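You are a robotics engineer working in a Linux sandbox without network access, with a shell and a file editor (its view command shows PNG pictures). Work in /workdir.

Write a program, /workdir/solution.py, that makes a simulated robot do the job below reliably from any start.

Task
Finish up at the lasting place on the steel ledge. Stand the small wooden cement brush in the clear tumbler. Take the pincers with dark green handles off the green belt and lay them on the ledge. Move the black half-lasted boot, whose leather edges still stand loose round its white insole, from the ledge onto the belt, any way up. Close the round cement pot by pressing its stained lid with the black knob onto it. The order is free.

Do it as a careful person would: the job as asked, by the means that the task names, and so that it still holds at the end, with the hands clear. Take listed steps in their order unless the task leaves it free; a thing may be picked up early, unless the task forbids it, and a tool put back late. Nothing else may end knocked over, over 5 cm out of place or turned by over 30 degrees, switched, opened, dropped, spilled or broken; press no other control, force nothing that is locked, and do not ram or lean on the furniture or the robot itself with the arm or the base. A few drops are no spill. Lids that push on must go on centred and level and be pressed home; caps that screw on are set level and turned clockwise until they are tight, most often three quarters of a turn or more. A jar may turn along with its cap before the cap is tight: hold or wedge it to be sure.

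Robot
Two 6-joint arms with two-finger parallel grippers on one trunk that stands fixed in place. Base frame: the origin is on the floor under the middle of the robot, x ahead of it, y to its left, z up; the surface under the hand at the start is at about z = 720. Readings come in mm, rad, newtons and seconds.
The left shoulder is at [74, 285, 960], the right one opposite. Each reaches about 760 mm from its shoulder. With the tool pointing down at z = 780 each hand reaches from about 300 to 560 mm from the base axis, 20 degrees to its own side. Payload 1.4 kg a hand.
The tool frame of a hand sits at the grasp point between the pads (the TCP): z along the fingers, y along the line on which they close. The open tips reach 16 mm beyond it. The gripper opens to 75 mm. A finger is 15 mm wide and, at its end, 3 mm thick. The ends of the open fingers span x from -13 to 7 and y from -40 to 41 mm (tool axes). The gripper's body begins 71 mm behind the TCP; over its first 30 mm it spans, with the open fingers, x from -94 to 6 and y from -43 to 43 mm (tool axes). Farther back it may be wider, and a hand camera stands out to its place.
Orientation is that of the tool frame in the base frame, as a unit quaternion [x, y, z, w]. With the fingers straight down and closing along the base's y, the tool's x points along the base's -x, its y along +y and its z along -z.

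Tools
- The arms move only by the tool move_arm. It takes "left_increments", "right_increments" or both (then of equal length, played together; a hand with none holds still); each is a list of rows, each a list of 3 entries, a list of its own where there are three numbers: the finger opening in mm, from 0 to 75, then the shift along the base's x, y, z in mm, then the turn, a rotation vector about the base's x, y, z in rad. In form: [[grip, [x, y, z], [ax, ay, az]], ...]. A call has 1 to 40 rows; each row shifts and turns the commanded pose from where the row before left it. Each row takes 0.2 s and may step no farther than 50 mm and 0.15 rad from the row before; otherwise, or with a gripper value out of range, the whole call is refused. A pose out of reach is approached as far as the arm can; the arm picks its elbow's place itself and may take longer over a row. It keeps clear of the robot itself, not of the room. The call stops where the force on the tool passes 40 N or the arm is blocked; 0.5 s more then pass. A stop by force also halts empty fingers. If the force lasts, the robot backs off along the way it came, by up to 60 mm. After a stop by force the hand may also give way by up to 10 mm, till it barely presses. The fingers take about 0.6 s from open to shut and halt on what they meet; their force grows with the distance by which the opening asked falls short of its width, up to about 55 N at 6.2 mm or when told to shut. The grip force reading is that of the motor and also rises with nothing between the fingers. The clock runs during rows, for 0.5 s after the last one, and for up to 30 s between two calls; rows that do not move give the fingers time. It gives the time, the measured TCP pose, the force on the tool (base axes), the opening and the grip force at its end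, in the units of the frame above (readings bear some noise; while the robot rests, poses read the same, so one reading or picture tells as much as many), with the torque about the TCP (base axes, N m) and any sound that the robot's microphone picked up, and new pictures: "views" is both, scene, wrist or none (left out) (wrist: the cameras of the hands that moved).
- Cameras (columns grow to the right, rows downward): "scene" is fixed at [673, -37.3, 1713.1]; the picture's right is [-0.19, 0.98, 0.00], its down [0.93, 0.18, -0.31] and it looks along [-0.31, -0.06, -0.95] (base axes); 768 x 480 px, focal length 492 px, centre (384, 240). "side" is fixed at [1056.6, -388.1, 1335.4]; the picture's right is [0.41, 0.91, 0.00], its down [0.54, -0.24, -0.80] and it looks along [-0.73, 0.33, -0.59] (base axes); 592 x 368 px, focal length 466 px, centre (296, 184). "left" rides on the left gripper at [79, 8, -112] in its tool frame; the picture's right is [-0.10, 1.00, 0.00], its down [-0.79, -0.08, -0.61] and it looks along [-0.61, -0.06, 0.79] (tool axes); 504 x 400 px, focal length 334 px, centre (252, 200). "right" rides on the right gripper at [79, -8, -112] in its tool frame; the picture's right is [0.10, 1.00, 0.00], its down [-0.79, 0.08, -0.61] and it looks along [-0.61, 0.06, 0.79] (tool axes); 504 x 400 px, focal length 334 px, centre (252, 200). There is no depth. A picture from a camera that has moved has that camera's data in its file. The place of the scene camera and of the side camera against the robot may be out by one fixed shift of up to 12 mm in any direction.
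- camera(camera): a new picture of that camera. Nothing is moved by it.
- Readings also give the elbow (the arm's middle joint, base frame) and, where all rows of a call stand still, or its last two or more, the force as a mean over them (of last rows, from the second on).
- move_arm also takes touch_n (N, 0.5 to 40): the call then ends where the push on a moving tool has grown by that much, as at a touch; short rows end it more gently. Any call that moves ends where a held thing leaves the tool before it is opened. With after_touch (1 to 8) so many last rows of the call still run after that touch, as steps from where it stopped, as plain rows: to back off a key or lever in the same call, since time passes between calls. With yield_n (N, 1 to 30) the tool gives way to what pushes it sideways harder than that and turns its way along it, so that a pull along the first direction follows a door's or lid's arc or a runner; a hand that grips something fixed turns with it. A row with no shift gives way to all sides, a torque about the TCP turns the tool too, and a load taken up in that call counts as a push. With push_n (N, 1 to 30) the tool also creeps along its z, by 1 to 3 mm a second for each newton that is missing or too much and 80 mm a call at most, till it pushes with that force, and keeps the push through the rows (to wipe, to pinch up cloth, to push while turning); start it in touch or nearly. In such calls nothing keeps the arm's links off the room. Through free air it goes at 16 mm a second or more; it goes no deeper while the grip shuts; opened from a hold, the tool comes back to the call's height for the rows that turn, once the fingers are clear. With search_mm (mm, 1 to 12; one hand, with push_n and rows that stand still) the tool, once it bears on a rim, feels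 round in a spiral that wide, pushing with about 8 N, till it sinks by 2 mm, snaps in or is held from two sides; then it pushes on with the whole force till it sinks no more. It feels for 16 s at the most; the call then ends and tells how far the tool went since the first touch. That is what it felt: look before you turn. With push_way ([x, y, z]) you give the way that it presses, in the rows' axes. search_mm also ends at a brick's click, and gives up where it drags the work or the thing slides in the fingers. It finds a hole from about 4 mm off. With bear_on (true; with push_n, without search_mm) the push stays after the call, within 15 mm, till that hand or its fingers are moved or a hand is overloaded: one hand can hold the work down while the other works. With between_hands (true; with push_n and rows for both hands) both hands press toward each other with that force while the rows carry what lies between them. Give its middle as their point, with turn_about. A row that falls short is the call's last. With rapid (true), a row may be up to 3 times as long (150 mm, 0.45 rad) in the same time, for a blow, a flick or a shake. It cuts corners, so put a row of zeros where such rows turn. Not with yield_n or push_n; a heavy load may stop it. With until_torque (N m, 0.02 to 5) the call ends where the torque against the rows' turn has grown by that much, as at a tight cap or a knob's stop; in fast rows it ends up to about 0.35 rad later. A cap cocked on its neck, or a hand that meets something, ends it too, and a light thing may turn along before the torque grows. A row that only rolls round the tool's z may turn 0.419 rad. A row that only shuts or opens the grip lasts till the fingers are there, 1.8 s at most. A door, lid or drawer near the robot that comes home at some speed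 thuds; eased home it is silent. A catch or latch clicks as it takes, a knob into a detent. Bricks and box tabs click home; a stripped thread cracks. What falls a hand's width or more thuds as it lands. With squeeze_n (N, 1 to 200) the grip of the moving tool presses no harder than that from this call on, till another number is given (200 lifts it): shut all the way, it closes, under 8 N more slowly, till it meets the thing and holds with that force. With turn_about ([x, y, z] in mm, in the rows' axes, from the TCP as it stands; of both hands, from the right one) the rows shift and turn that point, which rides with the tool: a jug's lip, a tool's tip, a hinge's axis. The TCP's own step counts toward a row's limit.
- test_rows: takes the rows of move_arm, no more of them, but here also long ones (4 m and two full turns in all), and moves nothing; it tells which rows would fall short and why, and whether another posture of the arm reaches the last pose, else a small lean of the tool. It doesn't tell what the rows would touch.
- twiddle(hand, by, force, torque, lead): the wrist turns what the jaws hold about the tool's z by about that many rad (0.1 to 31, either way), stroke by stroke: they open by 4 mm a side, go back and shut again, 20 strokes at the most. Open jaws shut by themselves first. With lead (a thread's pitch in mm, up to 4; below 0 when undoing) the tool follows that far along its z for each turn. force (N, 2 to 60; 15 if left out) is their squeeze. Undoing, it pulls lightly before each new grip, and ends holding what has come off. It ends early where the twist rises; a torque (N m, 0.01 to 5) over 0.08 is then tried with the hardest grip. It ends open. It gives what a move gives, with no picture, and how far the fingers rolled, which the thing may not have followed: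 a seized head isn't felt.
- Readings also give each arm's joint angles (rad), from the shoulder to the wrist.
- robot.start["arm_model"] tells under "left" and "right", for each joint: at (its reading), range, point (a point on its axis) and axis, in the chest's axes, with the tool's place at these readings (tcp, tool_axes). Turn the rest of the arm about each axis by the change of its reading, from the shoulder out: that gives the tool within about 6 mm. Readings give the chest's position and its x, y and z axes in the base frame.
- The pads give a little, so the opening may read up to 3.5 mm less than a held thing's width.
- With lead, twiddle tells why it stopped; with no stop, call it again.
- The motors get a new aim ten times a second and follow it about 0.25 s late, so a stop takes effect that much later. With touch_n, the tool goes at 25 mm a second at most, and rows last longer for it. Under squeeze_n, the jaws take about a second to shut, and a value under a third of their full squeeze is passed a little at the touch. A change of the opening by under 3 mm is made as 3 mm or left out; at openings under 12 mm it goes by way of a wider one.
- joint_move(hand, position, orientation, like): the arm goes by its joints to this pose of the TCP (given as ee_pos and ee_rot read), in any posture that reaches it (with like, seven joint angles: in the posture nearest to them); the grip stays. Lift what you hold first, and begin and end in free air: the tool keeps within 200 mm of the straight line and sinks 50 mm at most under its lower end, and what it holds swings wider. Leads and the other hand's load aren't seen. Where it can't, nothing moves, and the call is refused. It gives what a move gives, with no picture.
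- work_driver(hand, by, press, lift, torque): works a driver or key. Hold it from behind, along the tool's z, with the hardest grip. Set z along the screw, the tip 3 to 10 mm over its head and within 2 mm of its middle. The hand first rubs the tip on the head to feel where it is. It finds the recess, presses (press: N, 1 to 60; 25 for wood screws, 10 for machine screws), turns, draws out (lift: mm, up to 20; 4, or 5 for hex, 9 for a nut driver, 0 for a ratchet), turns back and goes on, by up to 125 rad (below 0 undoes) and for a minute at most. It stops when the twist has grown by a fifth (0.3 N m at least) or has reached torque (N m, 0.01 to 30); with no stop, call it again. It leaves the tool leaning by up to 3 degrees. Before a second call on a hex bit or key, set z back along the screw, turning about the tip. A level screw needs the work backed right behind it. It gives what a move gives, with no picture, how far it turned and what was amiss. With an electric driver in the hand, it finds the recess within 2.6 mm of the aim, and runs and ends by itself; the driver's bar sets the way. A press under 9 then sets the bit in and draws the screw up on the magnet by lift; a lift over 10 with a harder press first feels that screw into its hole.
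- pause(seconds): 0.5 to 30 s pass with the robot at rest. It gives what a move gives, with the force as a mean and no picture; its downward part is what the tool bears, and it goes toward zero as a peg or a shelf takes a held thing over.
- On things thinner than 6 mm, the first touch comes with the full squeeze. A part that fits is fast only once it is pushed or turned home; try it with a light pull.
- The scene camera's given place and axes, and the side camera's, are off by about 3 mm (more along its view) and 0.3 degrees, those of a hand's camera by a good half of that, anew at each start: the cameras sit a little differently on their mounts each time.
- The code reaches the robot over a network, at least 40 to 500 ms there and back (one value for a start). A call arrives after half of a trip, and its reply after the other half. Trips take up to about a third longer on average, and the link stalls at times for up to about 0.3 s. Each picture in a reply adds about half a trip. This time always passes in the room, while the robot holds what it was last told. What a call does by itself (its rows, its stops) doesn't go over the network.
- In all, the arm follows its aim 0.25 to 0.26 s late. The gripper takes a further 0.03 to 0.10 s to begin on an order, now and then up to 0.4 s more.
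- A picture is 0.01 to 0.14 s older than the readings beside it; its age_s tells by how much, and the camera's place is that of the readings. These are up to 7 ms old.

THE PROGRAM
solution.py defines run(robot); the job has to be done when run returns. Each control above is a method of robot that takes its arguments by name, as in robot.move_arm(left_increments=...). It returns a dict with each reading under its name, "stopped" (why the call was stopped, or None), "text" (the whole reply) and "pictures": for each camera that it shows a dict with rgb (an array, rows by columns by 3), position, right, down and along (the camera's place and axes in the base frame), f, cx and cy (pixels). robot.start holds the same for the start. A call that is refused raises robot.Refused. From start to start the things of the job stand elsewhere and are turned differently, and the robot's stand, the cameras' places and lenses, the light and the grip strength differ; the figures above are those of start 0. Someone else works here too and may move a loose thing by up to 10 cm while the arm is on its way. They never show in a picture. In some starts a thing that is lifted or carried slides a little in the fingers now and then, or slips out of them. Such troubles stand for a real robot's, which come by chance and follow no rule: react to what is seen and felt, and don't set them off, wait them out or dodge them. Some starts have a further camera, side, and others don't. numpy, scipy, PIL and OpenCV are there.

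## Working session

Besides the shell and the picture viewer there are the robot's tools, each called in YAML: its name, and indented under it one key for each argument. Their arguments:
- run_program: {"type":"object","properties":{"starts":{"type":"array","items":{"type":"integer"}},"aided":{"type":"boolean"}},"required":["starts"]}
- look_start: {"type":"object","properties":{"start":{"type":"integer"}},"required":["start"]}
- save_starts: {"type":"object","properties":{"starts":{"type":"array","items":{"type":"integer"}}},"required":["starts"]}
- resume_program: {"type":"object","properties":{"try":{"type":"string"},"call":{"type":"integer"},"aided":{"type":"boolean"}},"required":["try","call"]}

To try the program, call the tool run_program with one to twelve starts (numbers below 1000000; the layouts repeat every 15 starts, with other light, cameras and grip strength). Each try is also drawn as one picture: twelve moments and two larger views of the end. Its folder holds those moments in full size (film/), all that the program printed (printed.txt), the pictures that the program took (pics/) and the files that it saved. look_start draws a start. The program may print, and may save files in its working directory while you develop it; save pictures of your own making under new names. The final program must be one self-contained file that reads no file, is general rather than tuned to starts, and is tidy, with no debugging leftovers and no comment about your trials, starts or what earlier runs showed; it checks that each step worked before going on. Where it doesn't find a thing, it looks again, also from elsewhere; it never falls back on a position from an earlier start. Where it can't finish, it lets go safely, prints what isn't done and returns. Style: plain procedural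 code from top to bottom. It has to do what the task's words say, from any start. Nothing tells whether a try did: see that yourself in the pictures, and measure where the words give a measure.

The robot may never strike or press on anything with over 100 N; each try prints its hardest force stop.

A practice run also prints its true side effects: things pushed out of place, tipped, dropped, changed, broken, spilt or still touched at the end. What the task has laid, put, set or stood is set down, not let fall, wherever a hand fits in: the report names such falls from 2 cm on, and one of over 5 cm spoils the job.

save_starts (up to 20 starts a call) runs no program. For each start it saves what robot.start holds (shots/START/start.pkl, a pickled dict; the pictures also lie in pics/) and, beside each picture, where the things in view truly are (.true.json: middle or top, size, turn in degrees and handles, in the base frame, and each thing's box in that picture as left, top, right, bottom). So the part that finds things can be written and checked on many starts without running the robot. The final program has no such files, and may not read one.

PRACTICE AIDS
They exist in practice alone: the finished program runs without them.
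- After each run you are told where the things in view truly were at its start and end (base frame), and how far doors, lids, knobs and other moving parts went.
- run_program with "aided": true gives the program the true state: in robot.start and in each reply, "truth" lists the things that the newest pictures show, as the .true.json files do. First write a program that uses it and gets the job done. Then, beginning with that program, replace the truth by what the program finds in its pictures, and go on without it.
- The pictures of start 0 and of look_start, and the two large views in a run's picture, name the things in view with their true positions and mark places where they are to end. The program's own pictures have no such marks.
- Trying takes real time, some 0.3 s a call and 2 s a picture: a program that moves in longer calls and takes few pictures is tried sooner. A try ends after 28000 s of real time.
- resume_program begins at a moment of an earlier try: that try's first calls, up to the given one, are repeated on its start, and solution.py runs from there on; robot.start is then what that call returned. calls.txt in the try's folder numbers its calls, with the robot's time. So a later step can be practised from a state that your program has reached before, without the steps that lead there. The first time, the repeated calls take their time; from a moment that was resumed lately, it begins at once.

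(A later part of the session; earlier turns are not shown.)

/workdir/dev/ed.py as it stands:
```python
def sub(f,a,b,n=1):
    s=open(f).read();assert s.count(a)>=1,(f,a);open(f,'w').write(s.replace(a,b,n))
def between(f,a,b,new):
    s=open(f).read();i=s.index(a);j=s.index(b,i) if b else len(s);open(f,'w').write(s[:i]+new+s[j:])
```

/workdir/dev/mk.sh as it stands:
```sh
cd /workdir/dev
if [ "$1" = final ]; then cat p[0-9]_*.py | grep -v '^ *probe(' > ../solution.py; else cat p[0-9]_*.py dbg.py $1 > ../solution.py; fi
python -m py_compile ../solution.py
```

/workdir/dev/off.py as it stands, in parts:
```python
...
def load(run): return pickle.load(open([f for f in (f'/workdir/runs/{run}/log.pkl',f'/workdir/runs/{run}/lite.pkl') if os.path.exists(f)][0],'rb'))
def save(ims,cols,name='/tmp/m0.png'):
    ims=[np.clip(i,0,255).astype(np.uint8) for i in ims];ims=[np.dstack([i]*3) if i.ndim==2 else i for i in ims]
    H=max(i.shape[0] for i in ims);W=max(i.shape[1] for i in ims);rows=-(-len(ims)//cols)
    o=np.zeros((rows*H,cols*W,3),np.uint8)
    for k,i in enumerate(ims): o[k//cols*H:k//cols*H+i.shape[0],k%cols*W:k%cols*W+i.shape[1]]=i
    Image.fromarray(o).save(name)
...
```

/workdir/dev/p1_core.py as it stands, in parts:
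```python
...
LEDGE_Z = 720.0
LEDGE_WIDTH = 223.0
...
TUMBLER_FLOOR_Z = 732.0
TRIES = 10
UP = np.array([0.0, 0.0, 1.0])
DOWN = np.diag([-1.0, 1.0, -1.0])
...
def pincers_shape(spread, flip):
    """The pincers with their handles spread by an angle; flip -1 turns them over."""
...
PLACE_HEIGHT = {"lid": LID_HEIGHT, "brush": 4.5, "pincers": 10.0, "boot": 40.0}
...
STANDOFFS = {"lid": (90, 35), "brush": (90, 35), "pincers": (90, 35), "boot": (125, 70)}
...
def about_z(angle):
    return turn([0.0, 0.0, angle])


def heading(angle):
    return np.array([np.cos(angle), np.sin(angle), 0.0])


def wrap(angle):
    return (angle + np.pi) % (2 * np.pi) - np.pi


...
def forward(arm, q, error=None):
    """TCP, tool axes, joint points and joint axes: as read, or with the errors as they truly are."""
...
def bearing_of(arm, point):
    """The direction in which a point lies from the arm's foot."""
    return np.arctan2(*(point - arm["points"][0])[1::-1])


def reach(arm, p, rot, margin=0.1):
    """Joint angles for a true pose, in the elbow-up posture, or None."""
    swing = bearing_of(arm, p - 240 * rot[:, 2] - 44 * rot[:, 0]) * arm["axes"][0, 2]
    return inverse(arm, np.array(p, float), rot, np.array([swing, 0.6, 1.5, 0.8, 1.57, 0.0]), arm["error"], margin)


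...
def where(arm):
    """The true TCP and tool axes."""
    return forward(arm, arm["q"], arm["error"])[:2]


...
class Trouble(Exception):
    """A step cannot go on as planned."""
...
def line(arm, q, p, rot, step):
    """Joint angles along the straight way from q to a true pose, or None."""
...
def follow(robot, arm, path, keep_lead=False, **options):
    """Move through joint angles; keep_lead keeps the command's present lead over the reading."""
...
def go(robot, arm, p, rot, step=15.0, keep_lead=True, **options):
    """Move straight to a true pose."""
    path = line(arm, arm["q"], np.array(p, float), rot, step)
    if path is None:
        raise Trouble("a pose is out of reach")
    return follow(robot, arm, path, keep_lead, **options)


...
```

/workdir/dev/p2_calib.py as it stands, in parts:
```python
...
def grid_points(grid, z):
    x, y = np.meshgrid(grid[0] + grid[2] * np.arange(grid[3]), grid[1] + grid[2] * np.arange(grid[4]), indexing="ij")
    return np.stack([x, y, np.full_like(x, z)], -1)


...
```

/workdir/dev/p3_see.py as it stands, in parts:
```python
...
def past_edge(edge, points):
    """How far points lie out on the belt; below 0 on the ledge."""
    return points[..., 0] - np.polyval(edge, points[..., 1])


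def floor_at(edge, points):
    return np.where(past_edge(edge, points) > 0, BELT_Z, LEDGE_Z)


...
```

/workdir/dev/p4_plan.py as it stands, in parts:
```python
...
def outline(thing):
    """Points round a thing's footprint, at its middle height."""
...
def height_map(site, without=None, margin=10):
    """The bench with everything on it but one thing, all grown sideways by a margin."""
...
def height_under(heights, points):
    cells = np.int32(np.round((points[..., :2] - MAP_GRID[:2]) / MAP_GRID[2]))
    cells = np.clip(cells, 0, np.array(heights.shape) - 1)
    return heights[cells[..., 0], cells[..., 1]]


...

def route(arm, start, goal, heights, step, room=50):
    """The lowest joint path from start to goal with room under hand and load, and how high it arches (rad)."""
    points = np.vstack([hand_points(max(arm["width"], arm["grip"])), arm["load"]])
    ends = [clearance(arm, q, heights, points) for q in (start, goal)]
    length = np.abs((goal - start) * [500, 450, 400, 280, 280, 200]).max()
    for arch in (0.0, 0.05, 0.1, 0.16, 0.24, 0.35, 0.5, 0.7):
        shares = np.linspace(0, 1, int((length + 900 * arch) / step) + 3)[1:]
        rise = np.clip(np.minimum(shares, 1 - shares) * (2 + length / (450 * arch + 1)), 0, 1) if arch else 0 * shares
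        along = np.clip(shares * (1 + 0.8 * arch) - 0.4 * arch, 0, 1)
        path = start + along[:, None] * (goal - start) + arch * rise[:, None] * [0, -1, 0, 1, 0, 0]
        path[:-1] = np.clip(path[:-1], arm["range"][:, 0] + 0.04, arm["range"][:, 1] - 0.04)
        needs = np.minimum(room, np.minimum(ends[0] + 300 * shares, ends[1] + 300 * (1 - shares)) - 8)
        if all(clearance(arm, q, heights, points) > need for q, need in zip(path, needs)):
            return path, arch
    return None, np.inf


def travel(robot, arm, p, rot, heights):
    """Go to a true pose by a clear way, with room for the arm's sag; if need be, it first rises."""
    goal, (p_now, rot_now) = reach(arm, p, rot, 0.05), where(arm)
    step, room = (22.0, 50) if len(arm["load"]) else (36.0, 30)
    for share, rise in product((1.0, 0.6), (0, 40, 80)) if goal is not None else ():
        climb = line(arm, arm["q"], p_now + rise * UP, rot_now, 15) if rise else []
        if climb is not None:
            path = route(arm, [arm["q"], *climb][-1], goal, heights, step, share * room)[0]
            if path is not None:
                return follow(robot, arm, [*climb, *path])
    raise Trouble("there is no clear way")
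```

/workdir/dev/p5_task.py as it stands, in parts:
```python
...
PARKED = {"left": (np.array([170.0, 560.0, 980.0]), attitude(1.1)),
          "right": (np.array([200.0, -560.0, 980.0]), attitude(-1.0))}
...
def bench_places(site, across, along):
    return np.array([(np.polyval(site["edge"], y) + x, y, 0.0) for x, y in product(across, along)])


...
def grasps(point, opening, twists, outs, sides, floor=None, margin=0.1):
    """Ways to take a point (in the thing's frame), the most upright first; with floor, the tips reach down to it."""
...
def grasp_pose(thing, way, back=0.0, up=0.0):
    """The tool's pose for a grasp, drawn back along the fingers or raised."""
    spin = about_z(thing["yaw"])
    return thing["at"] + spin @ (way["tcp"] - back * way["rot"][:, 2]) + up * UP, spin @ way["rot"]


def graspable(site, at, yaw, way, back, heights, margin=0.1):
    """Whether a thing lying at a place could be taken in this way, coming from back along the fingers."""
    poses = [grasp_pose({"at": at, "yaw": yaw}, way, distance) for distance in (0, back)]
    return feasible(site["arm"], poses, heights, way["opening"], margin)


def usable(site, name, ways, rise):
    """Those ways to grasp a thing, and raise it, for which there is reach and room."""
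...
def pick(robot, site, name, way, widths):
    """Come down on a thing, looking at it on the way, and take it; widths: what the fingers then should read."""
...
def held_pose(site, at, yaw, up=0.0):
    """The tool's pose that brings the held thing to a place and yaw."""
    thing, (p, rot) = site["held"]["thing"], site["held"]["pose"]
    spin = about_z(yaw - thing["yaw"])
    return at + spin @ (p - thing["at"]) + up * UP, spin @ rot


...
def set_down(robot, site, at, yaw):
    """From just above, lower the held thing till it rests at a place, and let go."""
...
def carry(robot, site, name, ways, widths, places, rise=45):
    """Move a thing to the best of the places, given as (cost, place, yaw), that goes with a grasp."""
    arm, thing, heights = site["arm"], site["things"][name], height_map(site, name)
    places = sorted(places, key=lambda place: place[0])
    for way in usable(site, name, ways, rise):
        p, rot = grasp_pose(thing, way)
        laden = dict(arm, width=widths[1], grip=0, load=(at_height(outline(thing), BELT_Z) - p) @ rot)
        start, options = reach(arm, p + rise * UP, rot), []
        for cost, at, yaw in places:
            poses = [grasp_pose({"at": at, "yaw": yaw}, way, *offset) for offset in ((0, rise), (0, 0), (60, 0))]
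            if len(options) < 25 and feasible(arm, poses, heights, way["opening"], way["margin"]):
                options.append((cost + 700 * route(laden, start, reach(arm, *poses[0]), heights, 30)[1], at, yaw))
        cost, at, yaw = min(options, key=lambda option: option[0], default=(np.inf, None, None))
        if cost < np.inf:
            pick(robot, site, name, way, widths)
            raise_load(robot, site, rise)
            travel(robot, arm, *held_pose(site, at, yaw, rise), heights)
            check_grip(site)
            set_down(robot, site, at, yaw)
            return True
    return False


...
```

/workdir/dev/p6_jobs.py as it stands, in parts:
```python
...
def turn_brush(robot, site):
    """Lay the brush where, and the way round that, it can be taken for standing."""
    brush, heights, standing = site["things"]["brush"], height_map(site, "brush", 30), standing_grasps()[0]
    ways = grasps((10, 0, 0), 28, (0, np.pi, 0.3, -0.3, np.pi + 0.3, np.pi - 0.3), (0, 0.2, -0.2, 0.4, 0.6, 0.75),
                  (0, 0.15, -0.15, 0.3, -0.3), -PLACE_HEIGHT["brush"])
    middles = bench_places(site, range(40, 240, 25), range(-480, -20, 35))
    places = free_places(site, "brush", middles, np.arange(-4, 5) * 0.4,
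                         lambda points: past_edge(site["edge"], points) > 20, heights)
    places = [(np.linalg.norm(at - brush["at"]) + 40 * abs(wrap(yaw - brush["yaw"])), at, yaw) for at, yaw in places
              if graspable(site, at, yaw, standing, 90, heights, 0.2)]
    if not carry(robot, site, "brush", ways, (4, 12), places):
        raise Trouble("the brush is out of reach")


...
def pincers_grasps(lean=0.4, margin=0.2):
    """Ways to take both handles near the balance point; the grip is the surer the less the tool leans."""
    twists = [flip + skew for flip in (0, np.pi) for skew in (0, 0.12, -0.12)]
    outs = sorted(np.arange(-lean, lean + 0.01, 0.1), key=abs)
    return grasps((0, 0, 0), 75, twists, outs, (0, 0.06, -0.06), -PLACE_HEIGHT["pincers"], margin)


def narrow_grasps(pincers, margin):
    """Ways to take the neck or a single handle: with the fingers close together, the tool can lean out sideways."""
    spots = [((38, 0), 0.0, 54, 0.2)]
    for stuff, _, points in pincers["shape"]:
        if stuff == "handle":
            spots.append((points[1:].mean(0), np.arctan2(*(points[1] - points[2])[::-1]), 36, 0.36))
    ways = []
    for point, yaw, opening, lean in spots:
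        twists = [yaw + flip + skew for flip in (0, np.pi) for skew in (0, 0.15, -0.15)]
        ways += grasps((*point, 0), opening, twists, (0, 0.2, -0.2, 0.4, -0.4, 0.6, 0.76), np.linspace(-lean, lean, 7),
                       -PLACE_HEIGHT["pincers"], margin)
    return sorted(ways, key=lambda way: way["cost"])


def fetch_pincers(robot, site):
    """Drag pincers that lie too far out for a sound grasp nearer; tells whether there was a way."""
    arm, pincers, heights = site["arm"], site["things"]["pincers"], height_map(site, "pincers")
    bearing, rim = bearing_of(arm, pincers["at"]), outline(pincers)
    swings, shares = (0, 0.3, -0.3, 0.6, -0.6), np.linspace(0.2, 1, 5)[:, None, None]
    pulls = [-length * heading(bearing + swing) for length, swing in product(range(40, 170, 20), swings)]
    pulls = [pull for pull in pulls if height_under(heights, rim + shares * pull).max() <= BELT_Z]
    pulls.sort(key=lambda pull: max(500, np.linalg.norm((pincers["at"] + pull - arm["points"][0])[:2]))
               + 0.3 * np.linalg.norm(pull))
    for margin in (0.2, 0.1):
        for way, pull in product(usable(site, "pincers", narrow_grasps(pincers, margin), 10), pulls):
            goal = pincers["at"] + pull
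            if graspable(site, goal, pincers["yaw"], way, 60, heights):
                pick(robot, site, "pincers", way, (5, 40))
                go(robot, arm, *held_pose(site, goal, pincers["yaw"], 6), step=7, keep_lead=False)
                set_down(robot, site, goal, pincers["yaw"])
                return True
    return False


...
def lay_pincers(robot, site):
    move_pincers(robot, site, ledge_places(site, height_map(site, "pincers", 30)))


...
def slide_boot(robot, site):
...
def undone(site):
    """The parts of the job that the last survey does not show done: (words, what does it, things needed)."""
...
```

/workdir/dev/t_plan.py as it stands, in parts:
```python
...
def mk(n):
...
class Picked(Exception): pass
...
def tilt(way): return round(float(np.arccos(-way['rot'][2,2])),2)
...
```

View /tmp/m0.png

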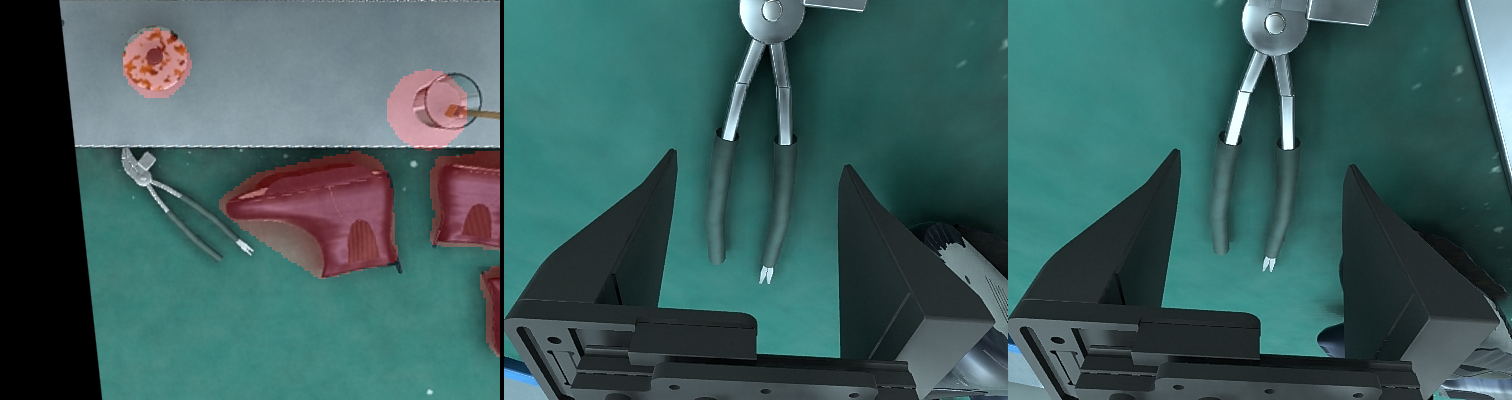

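```bash
cd /workdir; cat > solution.py <<'E'
import numpy as np
def run(robot):
    def show(tag,r):
        c=robot.camera(camera='right');t=[x for x in c.get('truth',[]) if x['name']=='lasting pincers']
        print(tag,r['right_ee_pos'],r['right_width'],r['right_grip_force'],r['stopped'],[(x['centre'],x['tilt']) for x in t])
    show('start',robot.start)
    for k in range(2):
        show('up',robot.move_arm(right_increments=[[0,[-6,0,20],[0,0,0]]]*2))
    show('side',robot.move_arm(right_increments=[[0,[0,-15,0],[0,0,0.08]]]*3+[[0,[0,15,0],[0,0,-0.08]]]*3))
    show('down',robot.move_arm(right_increments=[[0,[6,0,-20],[0,0,0]]]*4))
E
```

```text
(no output)
```

resume_program:
  try: "036_start212"
  call: 258
  aided: true

```text
start 212: the program ran to its end; ended at 426 s after 9 calls; force stops 0; side effects: pincers was dropped, not set down; lasting pincers was let fall 8 cm into its place; picture: runs/037_start212/film.png
truly, at the start (base frame, mm): cement brush middle [457.0, -310.0, 720.0], turned 0.0 degrees; tea glass top [351.0, 8.0, 732.0], turned -12.0 degrees; lasting pincers middle [691.0, -161.0, 724.0], turned -145.0 degrees; steel ledge top [307.0, 350.0, 720.0], turned 0.0 degrees; half-lasted boot middle [330.0, -181.0, 755.0], turned -89.0 degrees; cement pot middle [292.0, -403.0, 751.0], turned -164.0 degrees; outer ball margin of the first open boot middle [247.0, -203.0, 799.0], turned to 72.0 degrees (shut 0.0, open 125.0); inner ball margin of the first open boot middle [241.0, -209.0, 731.0], turned to 72.0 degrees (shut 0.0, open 125.0); outer heel margin of the first open boot middle [246.0, -130.0, 790.0], turned to 72.0 degrees (shut 0.0, open 125.0); tumbler middle [351.0, 8.0, 766.0], turned -12.0 degrees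; inner heel margin of the first open boot middle [241.0, -135.0, 730.0], turned to 72.0 degrees (shut 0.0, open 125.0); cement pot lid middle [510.0, -400.0, 733.0], turned 0.0 degrees; lasted boot middle [516.0, 116.0, 749.0], turned 84.0 degrees
truly, at the end (base frame, mm): cement brush middle [370.0, 39.0, 816.0], turned 148.0 degrees; tea glass top [353.0, 11.0, 732.0], turned -13.0 degrees; lasting pincers middle [508.0, -374.0, 724.0], turned -132.0 degrees; steel ledge top [307.0, 350.0, 720.0], turned 0.0 degrees; half-lasted boot middle [547.0, -173.0, 751.0], turned -80.0 degrees; cement pot middle [291.0, -406.0, 751.0], turned -161.0 degrees; green pincer handle middle [508.0, -359.0, 724.0], turned to 0.0 degrees (shut 0.0, open 32.0); outer ball margin of the first open boot middle [469.0, -208.0, 795.0], turned to 71.8 degrees (shut 0.0, open 125.0); inner ball margin of the first open boot middle [464.0, -214.0, 727.0], turned to 72.1 degrees (shut 0.0, open 125.0); cement pot lid middle [291.0, -406.0, 792.0], turned -6.0 degrees; outer heel margin of the first open boot middle [456.0, -136.0, 786.0], turned to 71.8 degrees (shut 0.0, open 125.0); inner heel margin of the first open boot middle [452.0, -142.0, 726.0], turned to 72.2 degrees (shut 0.0, open 125.0); belt direction switch middle [614.0, -726.0, 792.0], turned to -40.0 degrees (shut -40.0, open 40.0); lasted boot middle [526.0, 446.0, 779.0], turned -19.0 degrees; tumbler middle [353.0, 11.0, 766.0], turned -13.0 degrees
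truly, parts that move: outer ball margin of the first open boot turns from 0 (shut) to 125 (open) degrees: 72 at the start, 71.8 to 72 on the way, 71.8 at the end; inner ball margin of the first open boot turns from 0 (shut) to 125 (open) degrees: 72 at the start, 72 to 72.1 on the way, 72.1 at the end; outer heel margin of the first open boot turns from 0 (shut) to 125 (open) degrees: 72 at the start, 71.8 to 72 on the way, 71.8 at the end; inner heel margin of the first open boot turns from 0 (shut) to 125 (open) degrees: 72 at the start, 72 to 72.2 on the way, 72.2 at the end; green pincer handle turns from 0 (shut) to 32 (open) degrees: 12.9 at the start, -0 to 12.9 on the way, 0 at the end; belt direction switch turns from -40 (shut) to 40 (open) degrees: -40 at the start, -40 to -40 on the way, -40 at the end; belt speed dial turns from -60 (shut) to 60 (open) degrees: -60 at the start, -60 to -60 on the way, -60 at the end
start [515.2, -381.2, 775.5] 43.5 56.5 None [([512.0, -380.0, 765.0], 1)]
up [513.2, -381.8, 834.0] 0.0 43.7 stopped in row 2 (right hand): the held thing left the tool; the commanded pose is now the measured one [([508.0, -374.0, 724.0], 1)]
up [499.2, -380.0, 866.4] 0.0 43.5 None [([508.0, -374.0, 724.0], 1)]
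side [500.3, -382.4, 869.7] 0.0 44.2 None [([508.0, -374.0, 724.0], 1)]
down [521.8, -383.8, 795.3] 0.0 44.3 None [([508.0, -374.0, 724.0], 1)]
```

```bash
cd /workdir; cat > solution.py <<'E'
import numpy as np
def run(robot):
    def show(tag,r):
        c=robot.camera(camera='right');t=[x for x in c.get('truth',[]) if x['name']=='lasting pincers']
        print(tag,r['time'],r['right_ee_pos'],r['right_width'],bool(r['stopped']),[(x['centre'],x['tilt']) for x in t])
    show('start',robot.start)
    for k in range(6):
        show('up',robot.move_arm(right_increments=[[0,[-1,0,3],[0,0,0]]]*5))
    show('down',robot.move_arm(right_increments=[[0,[6,0,-20],[0,0,0]]]*4))
E
```

```text
(no output)
```

resume_program:
  try: "036_start212"
  call: 258
  aided: true

```text
start 212: the program ran to its end; ended at 432 s after 15 calls; force stops 0; side effects: pincers was dropped, not set down; lasting pincers was let fall 8 cm into its place; picture: runs/038_start212/film.png
truly, at the start (base frame, mm): cement brush middle [457.0, -310.0, 720.0], turned 0.0 degrees; tea glass top [351.0, 8.0, 732.0], turned -12.0 degrees; lasting pincers middle [691.0, -161.0, 724.0], turned -145.0 degrees; steel ledge top [307.0, 350.0, 720.0], turned 0.0 degrees; half-lasted boot middle [330.0, -181.0, 755.0], turned -89.0 degrees; cement pot middle [292.0, -403.0, 751.0], turned -164.0 degrees; outer ball margin of the first open boot middle [247.0, -203.0, 799.0], turned to 72.0 degrees (shut 0.0, open 125.0); inner ball margin of the first open boot middle [241.0, -209.0, 731.0], turned to 72.0 degrees (shut 0.0, open 125.0); outer heel margin of the first open boot middle [246.0, -130.0, 790.0], turned to 72.0 degrees (shut 0.0, open 125.0); tumbler middle [351.0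, 8.0, 766.0], turned -12.0 degrees; inner heel margin of the first open boot middle [241.0, -135.0, 730.0], turned to 72.0 degrees (shut 0.0, open 125.0); cement pot lid middle [510.0, -400.0, 733.0], turned 0.0 degrees; lasted boot middle [516.0, 116.0, 749.0], turned 84.0 degrees
truly, at the end (base frame, mm): cement brush middle [370.0, 39.0, 816.0], turned 148.0 degrees; tea glass top [353.0, 11.0, 732.0], turned -13.0 degrees; lasting pincers middle [508.0, -375.0, 724.0], turned -130.0 degrees; steel ledge top [307.0, 350.0, 720.0], turned 0.0 degrees; half-lasted boot middle [547.0, -173.0, 751.0], turned -80.0 degrees; cement pot middle [291.0, -406.0, 751.0], turned -161.0 degrees; green pincer handle middle [508.0, -360.0, 724.0], turned to 0.0 degrees (shut 0.0, open 32.0); outer ball margin of the first open boot middle [469.0, -208.0, 795.0], turned to 71.8 degrees (shut 0.0, open 125.0); inner ball margin of the first open boot middle [464.0, -214.0, 727.0], turned to 72.1 degrees (shut 0.0, open 125.0); cement pot lid middle [291.0, -406.0, 792.0], turned -6.0 degrees; outer heel margin of the first open boot middle [456.0, -136.0, 786.0], turned to 71.8 degrees (shut 0.0, open 125.0); inner heel margin of the first open boot middle [452.0, -142.0, 726.0], turned to 72.2 degrees (shut 0.0, open 125.0); flask cap middle [152.0, 722.0, 636.0], turned 0.0 degrees; lasted boot middle [526.0, 446.0, 779.0], turned -19.0 degrees; lasted boot middle [543.0, 638.0, 779.0], turned 2.0 degrees; tumbler middle [353.0, 11.0, 766.0], turned -13.0 degrees
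truly, parts that move: outer ball margin of the first open boot turns from 0 (shut) to 125 (open) degrees: 72 at the start, 71.8 to 72 on the way, 71.8 at the end; inner ball margin of the first open boot turns from 0 (shut) to 125 (open) degrees: 72 at the start, 72 to 72.1 on the way, 72.1 at the end; outer heel margin of the first open boot turns from 0 (shut) to 125 (open) degrees: 72 at the start, 71.8 to 72 on the way, 71.8 at the end; inner heel margin of the first open boot turns from 0 (shut) to 125 (open) degrees: 72 at the start, 72 to 72.2 on the way, 72.2 at the end; green pincer handle turns from 0 (shut) to 32 (open) degrees: -0 at the start, -0 to -0 on the way, 0 at the end
start 419.2 [515.2, -381.2, 775.5] 43.5 False [([512.0, -380.0, 765.0], 1)]
up 421.1 [514.7, -381.7, 793.7] 43.5 False [([511.0, -380.0, 783.0], 0)]
up 423.1 [517.3, -382.3, 819.0] 0.0 True [([508.0, -375.0, 724.0], 1)]
up 424.9 [512.4, -381.9, 828.3] 0.0 False [([508.0, -375.0, 724.0], 1)]
up 426.8 [508.1, -381.5, 843.3] 0.0 False [([508.0, -375.0, 724.0], 1)]
up 428.7 [502.8, -381.3, 858.0] 0.0 False [([508.0, -375.0, 724.0], 1)]
up 430.5 [496.3, -380.5, 871.1] 0.0 False [([508.0, -375.0, 724.0], 1)]
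down 432.2 [519.8, -383.3, 804.1] 0.0 False [([508.0, -375.0, 724.0], 1)]
```

```bash
cd /workdir/dev; python - <<'E'
exec(open('ed.py').read())
between('p4_plan.py','def travel(','','''def plan_travel(arm, start, goal, heights):
    """A clear joint path with room for the arm's sag, if need be rising first, and about how high it goes (mm)."""
    p, rot = forward(arm, start, arm["error"])[:2]
    step, room = (22.0, 50) if len(arm["load"]) else (36.0, 30)
    for share, rise in product((1.0, 0.6), (0, 40, 80)) if goal is not None else ():
        climb = line(arm, start, p + rise * UP, rot, 15) if rise else []
        if climb is not None:
            path, arch = route(arm, [start, *climb][-1], goal, heights, step, share * room)
            if path is not None:
                return [*climb, *path], rise + 450 * arch
    return None, np.inf


def travel(robot, arm, p, rot, heights):
    """Go to a true pose by a clear way."""
    path = plan_travel(arm, arm["q"], reach(arm, p, rot, 0.05), heights)[0]
    if path is None:
        raise Trouble("there is no clear way")
    follow(robot, arm, path)
''')
sub('p4_plan.py','step, room=50):','step, room):')
sub('p5_task.py','''options.append((cost + 700 * route(laden, start, reach(arm, *poses[0]), heights, 30)[1], at, yaw))''','''options.append((cost + 1.5 * plan_travel(laden, start, reach(arm, *poses[0]), heights)[1], at, yaw))''')
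E
sh mk.sh final
cat > t_mc.py <<'E'
# usage: t_mc.py pincers|brush|lid seed count : random landing places, symbolic run
import sys;sys.path.insert(0,'/workdir/dev')
import off
real_travel=off.travel
from t_plan import *
LOG=[]
def fpick(robot,site,name,way,widths):
    arm=site['arm'];t=site['things'][name];arm['grip']=way['opening']
    if plan_travel(arm,reach(arm,*PARKED['right']),reach(arm,*grasp_pose(t,way,back=STANDOFFS[name][0]),0.05),height_map(site))[0] is None: raise Trouble('no travel to pick')
    site['things'].pop(name);site['held']={'name':name,'thing':t,'way':way,'pose':grasp_pose(t,way),'widths':widths};LOG.append(f"{name[:3]} t{tilt(way)} o{way['opening']}")
    if name=='lid' or (name=='brush' and way['tcp'][0]<-20): raise Picked()
def fset(robot,site,at,yaw):
    h=site['held'];t=dict(h['thing'],at=at,yaw=yaw);site['fallen'].discard(h['name'])
    if h['name']=='pincers' and h['way']['opening']>60: t['shape']=pincers_shape(0,1 if t['shape'][-1][2][:,1].mean()<0 else -1)
    site['things'][h['name']]=t;site['held']=None;LOG[-1]+=f"->{at[:2].round().astype(int).tolist()}"
off.pick=fpick;off.set_down=fset
for f in('go','travel','raise_load','check_grip'): setattr(off,f,lambda *a,**k:None)
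def case(kind,seed):
    rng=np.random.default_rng(seed);n=seed%15;s,sh=mk(n);th=s['things'];e=s['edge'][1];s['pressed']=kind!='lid'
    if kind!='lid': th['lid'].update(at=th['pot']['at']+5*UP,top=815.,on_pot=True)
    name=kind.rstrip('0123')
    if name=='pincers': th['brush']={'at':th['tumbler']['at'],'radius':55,'top':905.}
    if kind=='pincers':
        while undone(s)[0][1] is slide_boot: slide_boot(None,s)
        th['boot']['at']=th['boot']['at']+[*rng.normal(0,10,2),0];th['boot']['yaw']+=rng.uniform(0,0.25)
    t=th[name];h=height_map(s,name,0);at0,yaw0=t['at'].copy(),t['yaw']
    for _ in range(2000):
        if kind=='pincers':
            u=rng.uniform(0,1)**2;xy=at0[:2]*(1-u)+u*np.array([e-108,-220+sh[1]])+rng.normal(0,25,2);yaw=yaw0+rng.normal(0,0.2+u)
        elif kind=='brush':
            u=rng.uniform(0,0.6)**2;xy=at0[:2]*(1-u)+u*th['tumbler']['at'][:2]+rng.normal(0,35,2);yaw=yaw0+rng.normal(0,0.5+3*u)
        elif kind=='lid':
            u=rng.uniform(0,0.8);xy=at0[:2]*(1-u)+u*th['pot']['at'][:2]+rng.normal(0,25,2);yaw=0.
        else: xy=at0[:2]+rng.uniform(30,100)*heading(rng.uniform(0,6.28))[:2];yaw=yaw0+rng.normal(0,0.25)
        t['at']=np.r_[xy,0];t['at'][2]=floor_at(s['edge'],t['at'])+PLACE_HEIGHT[name];t['yaw']=wrap(yaw)
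        if height_under(h,outline(t)).max()<=720 and past_edge(s['edge'],t['at'])>-200: break
    return s,name
def trial(a):
    kind,seed=a;s,name=case(kind,seed);t=s['things'][name];LOG.clear();t0=time.time();head=f"{kind} {seed} {t['at'][:2].round()} {t['yaw']:.1f}"
    for k in range(9):
        u=undone(s)
        if not u: return None,time.time()-t0
        try: u[0][1](None,s)
        except Picked: return None,time.time()-t0
        except Trouble as e: LOG.append('FAIL '+str(e)[-30:]);break
    return head+' '+' | '.join(LOG[-3:]),time.time()-t0
if __name__=='__main__':
    import multiprocessing as mp
    cv2.setNumThreads(1)
    for kind in sys.argv[1].split(','):
        with mp.Pool(os.cpu_count()) as P: R=P.map(trial,[(kind,k) for k in range(int(sys.argv[2]),int(sys.argv[3]))],1)
        bad=[r for r,_ in R if r];print('==',kind,len(bad),'of',len(R),'max time',round(max(t for _,t in R)));print('\n'.join(bad[:12]),flush=True)
E
nproc; python - <<'E'
import sys;sys.path.insert(0,'/workdir/dev')
from t_mc import *
s=pickle.load(open('site212.pkl','rb'));t=time.time();lay_pincers(None,s);print(LOG,time.time()-t)
E
OMP_NUM_THREADS=1 timeout 500 python t_mc.py lid,brush,pincers 0 45
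```

```text
2
['pin t0.1 o75->[317, -240]'] 1.307640790939331
== lid 0 of 45 max time 0

== brush 0 of 45 max time 1

== pincers 3 of 45 max time 4
pincers 13 [ 576. -400.] -2.4 FAIL  the pincers and lay them down
pincers 14 [565. -90.] 2.9 FAIL  the pincers and lay them down
pincers 44 [ 539. -184.] -3.1 FAIL  the pincers and lay them down
```

```bash
cd /workdir/dev; OMP_NUM_THREADS=1 timeout 570 python t_mc.py brush0,pincers0,pincers 45 135
```

```text
== brush0 1 of 90 max time 1
brush0 108 [ 395. -376.] 2.1 FAIL the brush is out of reach
== pincers0 4 of 90 max time 22
pincers0 72 [ 697. -112.] 2.0 FAIL  the pincers and lay them down
pincers0 73 [700. -31.] 3.0 FAIL  the pincers and lay them down
pincers0 86 [565. -82.] -3.1 FAIL  the pincers and lay them down
pincers0 92 [ 756. -121.] -2.8 FAIL  the pincers and lay them down
== pincers 2 of 90 max time 5
pincers 48 [ 424. -349.] 1.9 FAIL  the pincers and lay them down
pincers 92 [ 504. -370.] -2.6 FAIL  the pincers and lay them down
```

```bash
cd /workdir/dev; cat > t23.py <<'E'
import sys;sys.path.insert(0,'/workdir/dev')
from t_mc import *
ims=[]
for a in sys.argv[1:]:
    kind,seed=a.split(':');s,name=case(kind,int(seed));t=s['things'][name];g=(180.,-600.,2.5,280,320)
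    H=height_under(height_map(s,name,0),grid_points(g,0));im=np.dstack([np.where(H>721,60,np.where(H>718,200,150))]*3).astype(np.uint8).copy()
    for st,w,pts in t['shape']:
        P=t['at'][:2]+np.array(pts)@about_z(t['yaw'])[:2,:2].T;cv2.polylines(im,[np.int32((P-g[:2])[:,::-1]/g[2])],w==0,(255,0,0),max(1,int(w/g[2])))
    cv2.putText(im,a,(5,15),0,0.5,(0,0,255));ims.append(im)
    if name=='pincers': print(a,[len(list(usable(s,'pincers',w,r))) for w,r in ((pincers_grasps(),45),(pincers_grasps(0.7,0.1),45),(narrow_grasps(t,0.1),10))])
save(ims,5)
E
python t23.py pincers:13 pincers:14 pincers:44 pincers:48 pincers:92 pincers0:72 pincers0:73 pincers0:86 pincers0:92 brush0:108
```

```text
pincers:13 [0, 0, 89]
pincers:14 [0, 0, 53]
pincers:44 [0, 0, 104]
pincers:48 [0, 0, 293]
pincers:92 [0, 0, 124]
pincers0:72 [0, 0, 0]
pincers0:73 [0, 0, 0]
pincers0:86 [0, 0, 48]
pincers0:92 [0, 0, 0]
```

View /tmp/m0.png

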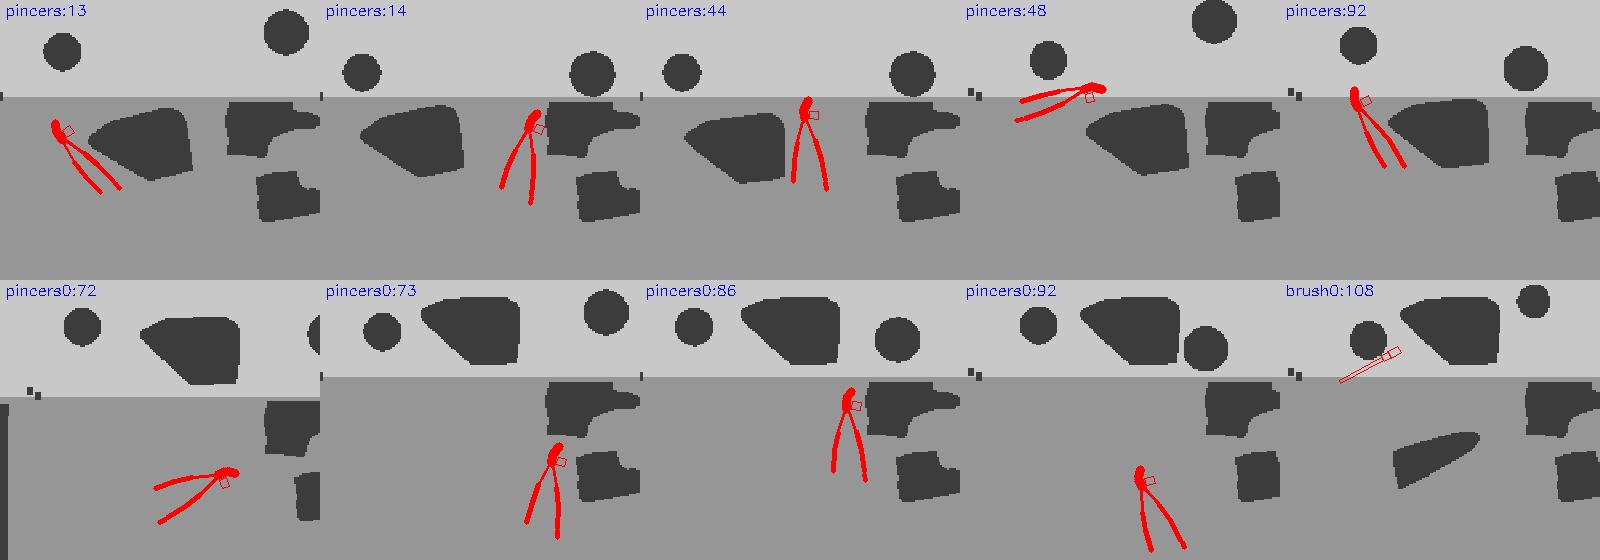

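```bash
cd /workdir/dev; python - <<'E'
exec(open('ed.py').read())
between('p6_jobs.py','def narrow_grasps','''                pick(robot, site, "pincers", way, (5, 40))''','''def narrow_grasps(pincers, margin, skews):
    """Ways to take the neck, a single handle or, last, the jaws: with the fingers close together the tool can lean."""
    def ways_at(point, yaw, opening, lean):
        twists = [yaw + flip + skew for flip in (0, np.pi) for skew in skews]
        return grasps((*point, 0), opening, twists, (0, 0.2, -0.2, 0.4, -0.4, 0.6, 0.76), np.linspace(-lean, lean, 7),
                      -PLACE_HEIGHT["pincers"], margin)

    def ways_along(points, opening, lean):
        return ways_at(points[-2:].mean(0), np.arctan2(*(points[-2] - points[-1])[::-1]), opening, lean)

    ways = ways_at((38, 0), 0.0, 54, 0.2)
    for stuff, _, points in pincers["shape"]:
        if stuff == "handle":
            ways += ways_along(points, 36, 0.36)
    jaws = max((points for _, _, points in pincers["shape"]), key=lambda points: points[-1, 0])
    return sorted(ways, key=lambda way: way["cost"]) + ways_along(jaws, 44, 0.2)


def pincers_pulls(site, heights):
    """Straight pulls, the best first, that run into nothing and bring the pincers nearer or into the open."""
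    arm, pincers, pulls = site["arm"], site["things"]["pincers"], []
    rim, ways = outline(pincers), pincers_grasps()[:14]
    for length, swing in product(range(40, 170, 20), np.arange(-10, 11) * 0.3):
        pull = -length * heading(bearing_of(arm, pincers["at"]) + swing)
        goal, passed = pincers["at"] + pull, height_under(heights, np.linspace(rim, rim + pull, 6))
        on_bench = past_edge(site["edge"], rim + pull).min() > -LEDGE_WIDTH
        if on_bench and (passed <= passed[0]).all() and passed[-1].max() <= LEDGE_Z:
            sound = any(graspable(site, goal, pincers["yaw"], way, 90, heights, 0.2) for way in ways)
            if sound or abs(swing) < 0.7:
                stretch = max(500, np.linalg.norm((goal - arm["points"][0])[:2]))
                pulls.append((stretch + 0.3 * length + 5 * abs(swing) - 100 * sound, pull))
    return [pull for _, pull in sorted(pulls, key=lambda pull: pull[0])[:30]]


def fetch_pincers(robot, site):
    """Drag pincers that lie too far out or too cramped for a sound grasp; tells whether there was a way."""
    arm, pincers, heights = site["arm"], site["things"]["pincers"], height_map(site, "pincers")
    pulls = pincers_pulls(site, heights)
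    for margin, skews in ((0.2, (0, 0.15, -0.15)), (0.1, (0, 0.15, -0.15)), (0.1, (0.4, -0.4, 0.6, -0.6))):
        for way, pull in product(usable(site, "pincers", narrow_grasps(pincers, margin, skews), 10), pulls):
            goal = pincers["at"] + pull
            if graspable(site, goal, pincers["yaw"], way, 60, heights):
''')
between('p6_jobs.py','''    ways = grasps((10, 0, 0), 28,''','''    middles = bench_places(site, range(40, 240, 25)''','''    twists = [flip + skew for skew in (0, 0.3, -0.3) for flip in (0, np.pi)]
    ways = [way for x in (10, -60) for way in grasps((x, 0, 0), 28, twists, (0, 0.2, -0.2, 0.4, 0.6, 0.75),
                                                     (0, 0.15, -0.15, 0.3, -0.3), -PLACE_HEIGHT["brush"])]
''')
sub('t23.py','narrow_grasps(t,0.1)','narrow_grasps(t,0.1,(0,0.15,-0.15))')
E
sh mk.sh final; awk 'length>120' ../solution.py; cat > t24.py <<'E'
import sys;sys.path.insert(0,'/workdir/dev')
from t_mc import *
for a in sys.argv[1:]:
    k,s=a.split(':');r=trial((k,int(s)));print(a,'ok' if r[0] is None else 'BAD',round(r[1]),' | '.join(LOG),flush=True)
E
python t24.py pincers:13 pincers:14 pincers:44 pincers:48 pincers:92 pincers0:72 pincers0:73 pincers0:86 pincers0:92 brush0:108; python t_seq.py | cut -c1-75
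```

```text
pincers:13 ok 5 pin t0.2 o54->[533, -468] | pin t0.0 o75->[315, -300]
pincers:14 ok 4 pin t0.6 o36->[544, -124] | pin t0.2 o75->[315, -160]
pincers:44 BAD 8 FAIL  the pincers and lay them down
pincers:48 ok 3 pin t0.0 o36->[449, -380] | pin t0.0 o75->[315, -180]
pincers:92 ok 4 pin t0.2 o54->[507, -410] | pin t0.0 o75->[315, -240]
pincers0:72 ok 13 pin t0.79 o36->[608, -221] | pin t0.4 o75->[550, -420] | boo t0.0 o64->[558, -206] | pin t0.0 o75->[365, -300]
pincers0:73 BAD 9 FAIL  the pincers and lay them down
pincers0:86 BAD 9 FAIL  the pincers and lay them down
pincers0:92 ok 15 pin t0.76 o44->[717, -131] | pin t0.76 o54->[581, -215] | pin t0.3 o75->[540, -420] | boo t0.1 o64->[508, -276] | pin t0.1 o75->[315, -220]
brush0:108 ok 1 bru t0.0 o28
0 pin t0.4 o54 m0.2->[551, -278] | pin t0.1 o75 m0.2->[520, -420] | boo t0.
1 pin t0.4 o75 m0.2->[540, -420] | boo t0.1 o64 m0.1->[508, -256] | pin t0.
2 pin t0.76 o54 m0.2->[536, -190] | pin t0.1 o75 m0.2->[540, -400] | boo t0
3 pin t0.4 o75 m0.2->[520, -420] | boo t0.1 o64 m0.1->[508, -256] | pin t0.
4 pin t0.4 o75 m0.2->[590, -500] | boo t0.0 o64 m0.1->[558, -306] | pin t0.
5 pin t0.12 o36 m0.2->[559, -183] | pin t0.06 o75 m0.2->[550, -420] | boo t
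6 pin t0.12 o36 m0.2->[543, -235] | pin t0.0 o75 m0.2->[550, -460] | boo t0
7 boo t0.1 o64 m0.1->[508, -396] | pin t0.4 o75 m0.2->[315, -140] 1s
8 pin t0.6 o54 m0.2->[614, -198] | pin t0.4 o75 m0.2->[520, -440] | boo t0.
9 pin t0.4 o75 m0.2->[540, -440] | boo t0.1 o64 m0.1->[508, -256] | pin t0.
10 pin t0.2 o75 m0.2->[490, -400] | boo t0.3 o64 m0.1->[458, -256] | pin t0
11 boo t0.15 o64 m0.1->[508, -446] | pin t0.4 o75 m0.2->[315, -200] 2s
12 pin t0.12 o36 m0.2->[532, -141] | pin t0.0 o75 m0.2->[550, -420] | boo t
13 pin t0.6 o54 m0.2->[619, -122] | pin t0.4 o54 m0.2->[594, -154] | pin t0
14 boo t0.1 o64 m0.1->[508, -446] | pin t0.2 o75 m0.2->[315, -160] 1s
```

```bash
cd /workdir/dev; python - <<'E'
exec(open('ed.py').read())
between('p6_jobs.py','def pincers_pulls','def fetch_pincers','''def pincers_pulls(site, heights):
    """Straight pulls that run into nothing: first those that bring the pincers nearer, then those into the open."""
    arm, pincers, pulls = site["arm"], site["things"]["pincers"], []
    rim, offset = outline(pincers), (pincers["at"] - arm["points"][0]) * [1, 1, 0]
    ways = grasps((0, 0, 0), 75, (0, np.pi), (0, 0.15, 0.3), [0], -PLACE_HEIGHT["pincers"])
    for length, swing in product(range(40, 170, 20), sorted(np.arange(-10, 11) * 0.3, key=abs)):
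        pull = -length * heading(bearing_of(arm, pincers["at"]) + swing)
        passed = height_under(heights, np.linspace(rim, rim + pull, 6))
        on_bench = past_edge(site["edge"], rim + pull).min() > -LEDGE_WIDTH
        if on_bench and (passed <= passed[0]).all() and passed[-1].max() <= LEDGE_Z:
            goal, nearer = pincers["at"] + pull, abs(swing) < 0.7 and np.linalg.norm(offset) > EASY_REACH
            if nearer or any(graspable(site, goal, pincers["yaw"], way, 90, heights, 0.2) for way in ways):
                pulls.append((not nearer, max(EASY_REACH, np.linalg.norm(offset + pull)) + 0.3 * length, pull))
    return [pull[2] for pull in sorted(pulls, key=lambda pull: pull[:2])[:40]]


''')
sub('p1_core.py','TRIES = 10\n','EASY_REACH = 500.0  # from the arm\'s foot, with the tool upright\nTRIES = 10\n')
E
sh mk.sh final; awk 'length>120' ../solution.py
python t24.py pincers:13 pincers:14 pincers:44 pincers:48 pincers:92 pincers0:72 pincers0:73 pincers0:86 pincers0:92 | cut -c1-110; python t_seq.py | cut -c1-40 | tr '\n' ';'
```

```text
pincers:13 ok 4 pin t0.2 o54->[544, -451] | pin t0.2 o75->[315, -300]
pincers:14 ok 4 pin t0.6 o36->[544, -124] | pin t0.2 o75->[315, -160]
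pincers:44 ok 4 pin t0.07 o54->[550, -146] | pin t0.2 o75->[315, -200]
pincers:48 ok 4 pin t0.0 o36->[457, -371] | pin t0.0 o75->[315, -200]
pincers:92 ok 4 pin t0.2 o54->[507, -410] | pin t0.0 o75->[315, -240]
pincers0:72 ok 13 pin t0.79 o36->[608, -221] | pin t0.4 o75->[550, -420] | boo t0.0 o64->[558, -206] | pin t0.
pincers0:73 BAD 9 FAIL  the pincers and lay them down
pincers0:86 ok 5 pin t0.6 o36->[549, -139] | boo t0.1 o64->[508, -446] | pin t0.2 o75->[315, -200]
pincers0:92 ok 13 pin t0.76 o44->[716, -166] | pin t0.76 o54->[560, -198] | pin t0.2 o75->[540, -420] | boo t0
0 pin t0.4 o54 m0.2->[558, -259] | pin t;1 pin t0.4 o75 m0.2->[540, -420] | boo t;2 pin t0.76 o54 m0.2->[536, -190] | pin ;3 pin t0.4 o75 m0.2->[520, -420] | boo t;4 pin t0.4 o75 m0.2->[590, -500] | boo t;5 pin t0.12 o36 m0.2->[571, -287] | pin ;6 pin t0.12 o36 m0.2->[543, -235] | pin ;7 boo t0.1 o64 m0.1->[508, -396] | pin t;8 pin t0.6 o54 m0.2->[614, -198] | pin t;9 pin t0.4 o75 m0.2->[540, -440] | boo t;10 pin t0.2 o75 m0.2->[490, -400] | boo ;11 boo t0.15 o64 m0.1->[508, -446] | pin;12 pin t0.12 o36 m0.2->[532, -141] | pin;13 pin t0.6 o54 m0.2->[620, -157] | pin ;14 boo t0.1 o64 m0.1->[508, -446] | pin ;
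```

```bash
cd /workdir/dev; OMP_NUM_THREADS=1 timeout 575 python t_mc.py lid,brush,brush0,pincers,pincers0 135 240
```

```text
== lid 0 of 105 max time 0

== brush 0 of 105 max time 2

== brush0 0 of 105 max time 2

== pincers 0 of 105 max time 10
```

```bash
cd /workdir/dev; python - <<'E'
exec(open('ed.py').read())
between('p6_jobs.py','def pincers_pulls','def move_pincers','''def pincers_pulls(site, heights):
    """Lists of straight pulls that run into nothing: those that bring the pincers nearer, then those into the open."""
    arm, pincers, pulls = site["arm"], site["things"]["pincers"], []
    rim, offset = outline(pincers), (pincers["at"] - arm["points"][0]) * [1, 1, 0]
    for length, swing in product(range(40, 170, 20), sorted(np.arange(10, -11, -1) * 0.3, key=abs)):
        pull = -length * heading(bearing_of(arm, pincers["at"]) + swing)
        passed = height_under(heights, np.linspace(rim, rim + pull, 6))
        on_bench = past_edge(site["edge"], rim + pull).min() > -LEDGE_WIDTH
        if on_bench and (passed <= passed[0]).all() and passed[-1].max() <= LEDGE_Z:
            pulls.append((max(EASY_REACH, np.linalg.norm(offset + pull)) + 0.3 * length, swing, pull))
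    pulls.sort(key=lambda pull: pull[0])
    yield [pull for _, swing, pull in pulls if abs(swing) < 0.7 and np.linalg.norm(offset) > EASY_REACH]
    ways = grasps((0, 0, 0), 75, (0, np.pi), (0, 0.15, 0.3), [0], -PLACE_HEIGHT["pincers"])
    yield [pull for _, _, pull in pulls
           if any(graspable(site, pincers["at"] + pull, pincers["yaw"], way, 90, heights, 0.2) for way in ways)]


def fetch_pincers(robot, site):
    """Drag pincers that lie too far out or too cramped for a sound grasp; tells whether there was a way."""
    arm, pincers, heights = site["arm"], site["things"]["pincers"], height_map(site, "pincers")
    for pulls in filter(None, pincers_pulls(site, heights)):
        for margin, skews in ((0.2, (0, 0.15, -0.15)), (0.1, (0, 0.15, -0.15)), (0.1, (0.4, -0.4, 0.6, -0.6))):
            for way, pull in product(usable(site, "pincers", narrow_grasps(pincers, margin, skews), 10), pulls):
                goal = pincers["at"] + pull
                if graspable(site, goal, pincers["yaw"], way, 60, heights):
                    pick(robot, site, "pincers", way, (5, 40))
                    go(robot, arm, *held_pose(site, goal, pincers["yaw"], 6), step=7, keep_lead=False)
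                    set_down(robot, site, goal, pincers["yaw"])
                    return True
    return False


''')
E
sh mk.sh final; awk 'length>120' ../solution.py
python t24.py pincers:13 pincers:14 pincers:44 pincers:48 pincers:92 pincers0:72 pincers0:86 pincers0:92 | cut -c1-45 | tr '\n' ';'; python t_seq.py | cut -c1-36 | tr '\n' ';'
```

```text
pincers:13 ok 4 pin t0.2 o54->[544, -451] | p;pincers:14 ok 3 pin t0.6 o36->[544, -124] | p;pincers:44 ok 4 pin t0.07 o54->[550, -146] | ;pincers:48 ok 3 pin t0.0 o36->[457, -371] | p;pincers:92 ok 4 pin t0.2 o54->[507, -410] | p;pincers0:72 ok 12 pin t0.79 o36->[608, -221] ;pincers0:86 ok 5 pin t0.6 o36->[549, -139] | ;pincers0:92 ok 10 pin t0.76 o44->[716, -166] ;0 pin t0.4 o54 m0.2->[559, -191] | p;1 pin t0.4 o75 m0.2->[540, -420] | b;2 pin t0.76 o54 m0.2->[536, -190] | ;3 pin t0.4 o75 m0.2->[520, -420] | b;4 pin t0.4 o75 m0.2->[590, -500] | b;5 pin t0.2 o36 m0.2->[555, -159] | p;6 pin t0.12 o36 m0.2->[543, -235] | ;7 boo t0.1 o64 m0.1->[508, -396] | p;8 pin t0.6 o54 m0.2->[614, -198] | p;9 pin t0.4 o75 m0.2->[540, -440] | b;10 pin t0.2 o75 m0.2->[490, -400] | ;11 boo t0.15 o64 m0.1->[508, -446] |;12 pin t0.12 o36 m0.2->[532, -141] |;13 pin t0.6 o54 m0.2->[620, -157] | ;14 boo t0.1 o64 m0.1->[508, -446] | ;
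```

```bash
cd /workdir/dev; time OMP_NUM_THREADS=1 timeout 575 python t_mc.py pincers0 135 225
```

```text
== pincers0 0 of 90 max time 24

real	4m18.867s
user	8m32.912s
sys	0m0.224s
```

```bash
cd /workdir/dev; sh mk.sh final; cp ../solution.py old/final_039.py; md5sum ../solution.py; grep -n -i -E "probe|debug|truth|pickle|open\(" ../solution.py
```

```text
8872e2233da50effea2d15eb6d0dd8ec  ../solution.py
```

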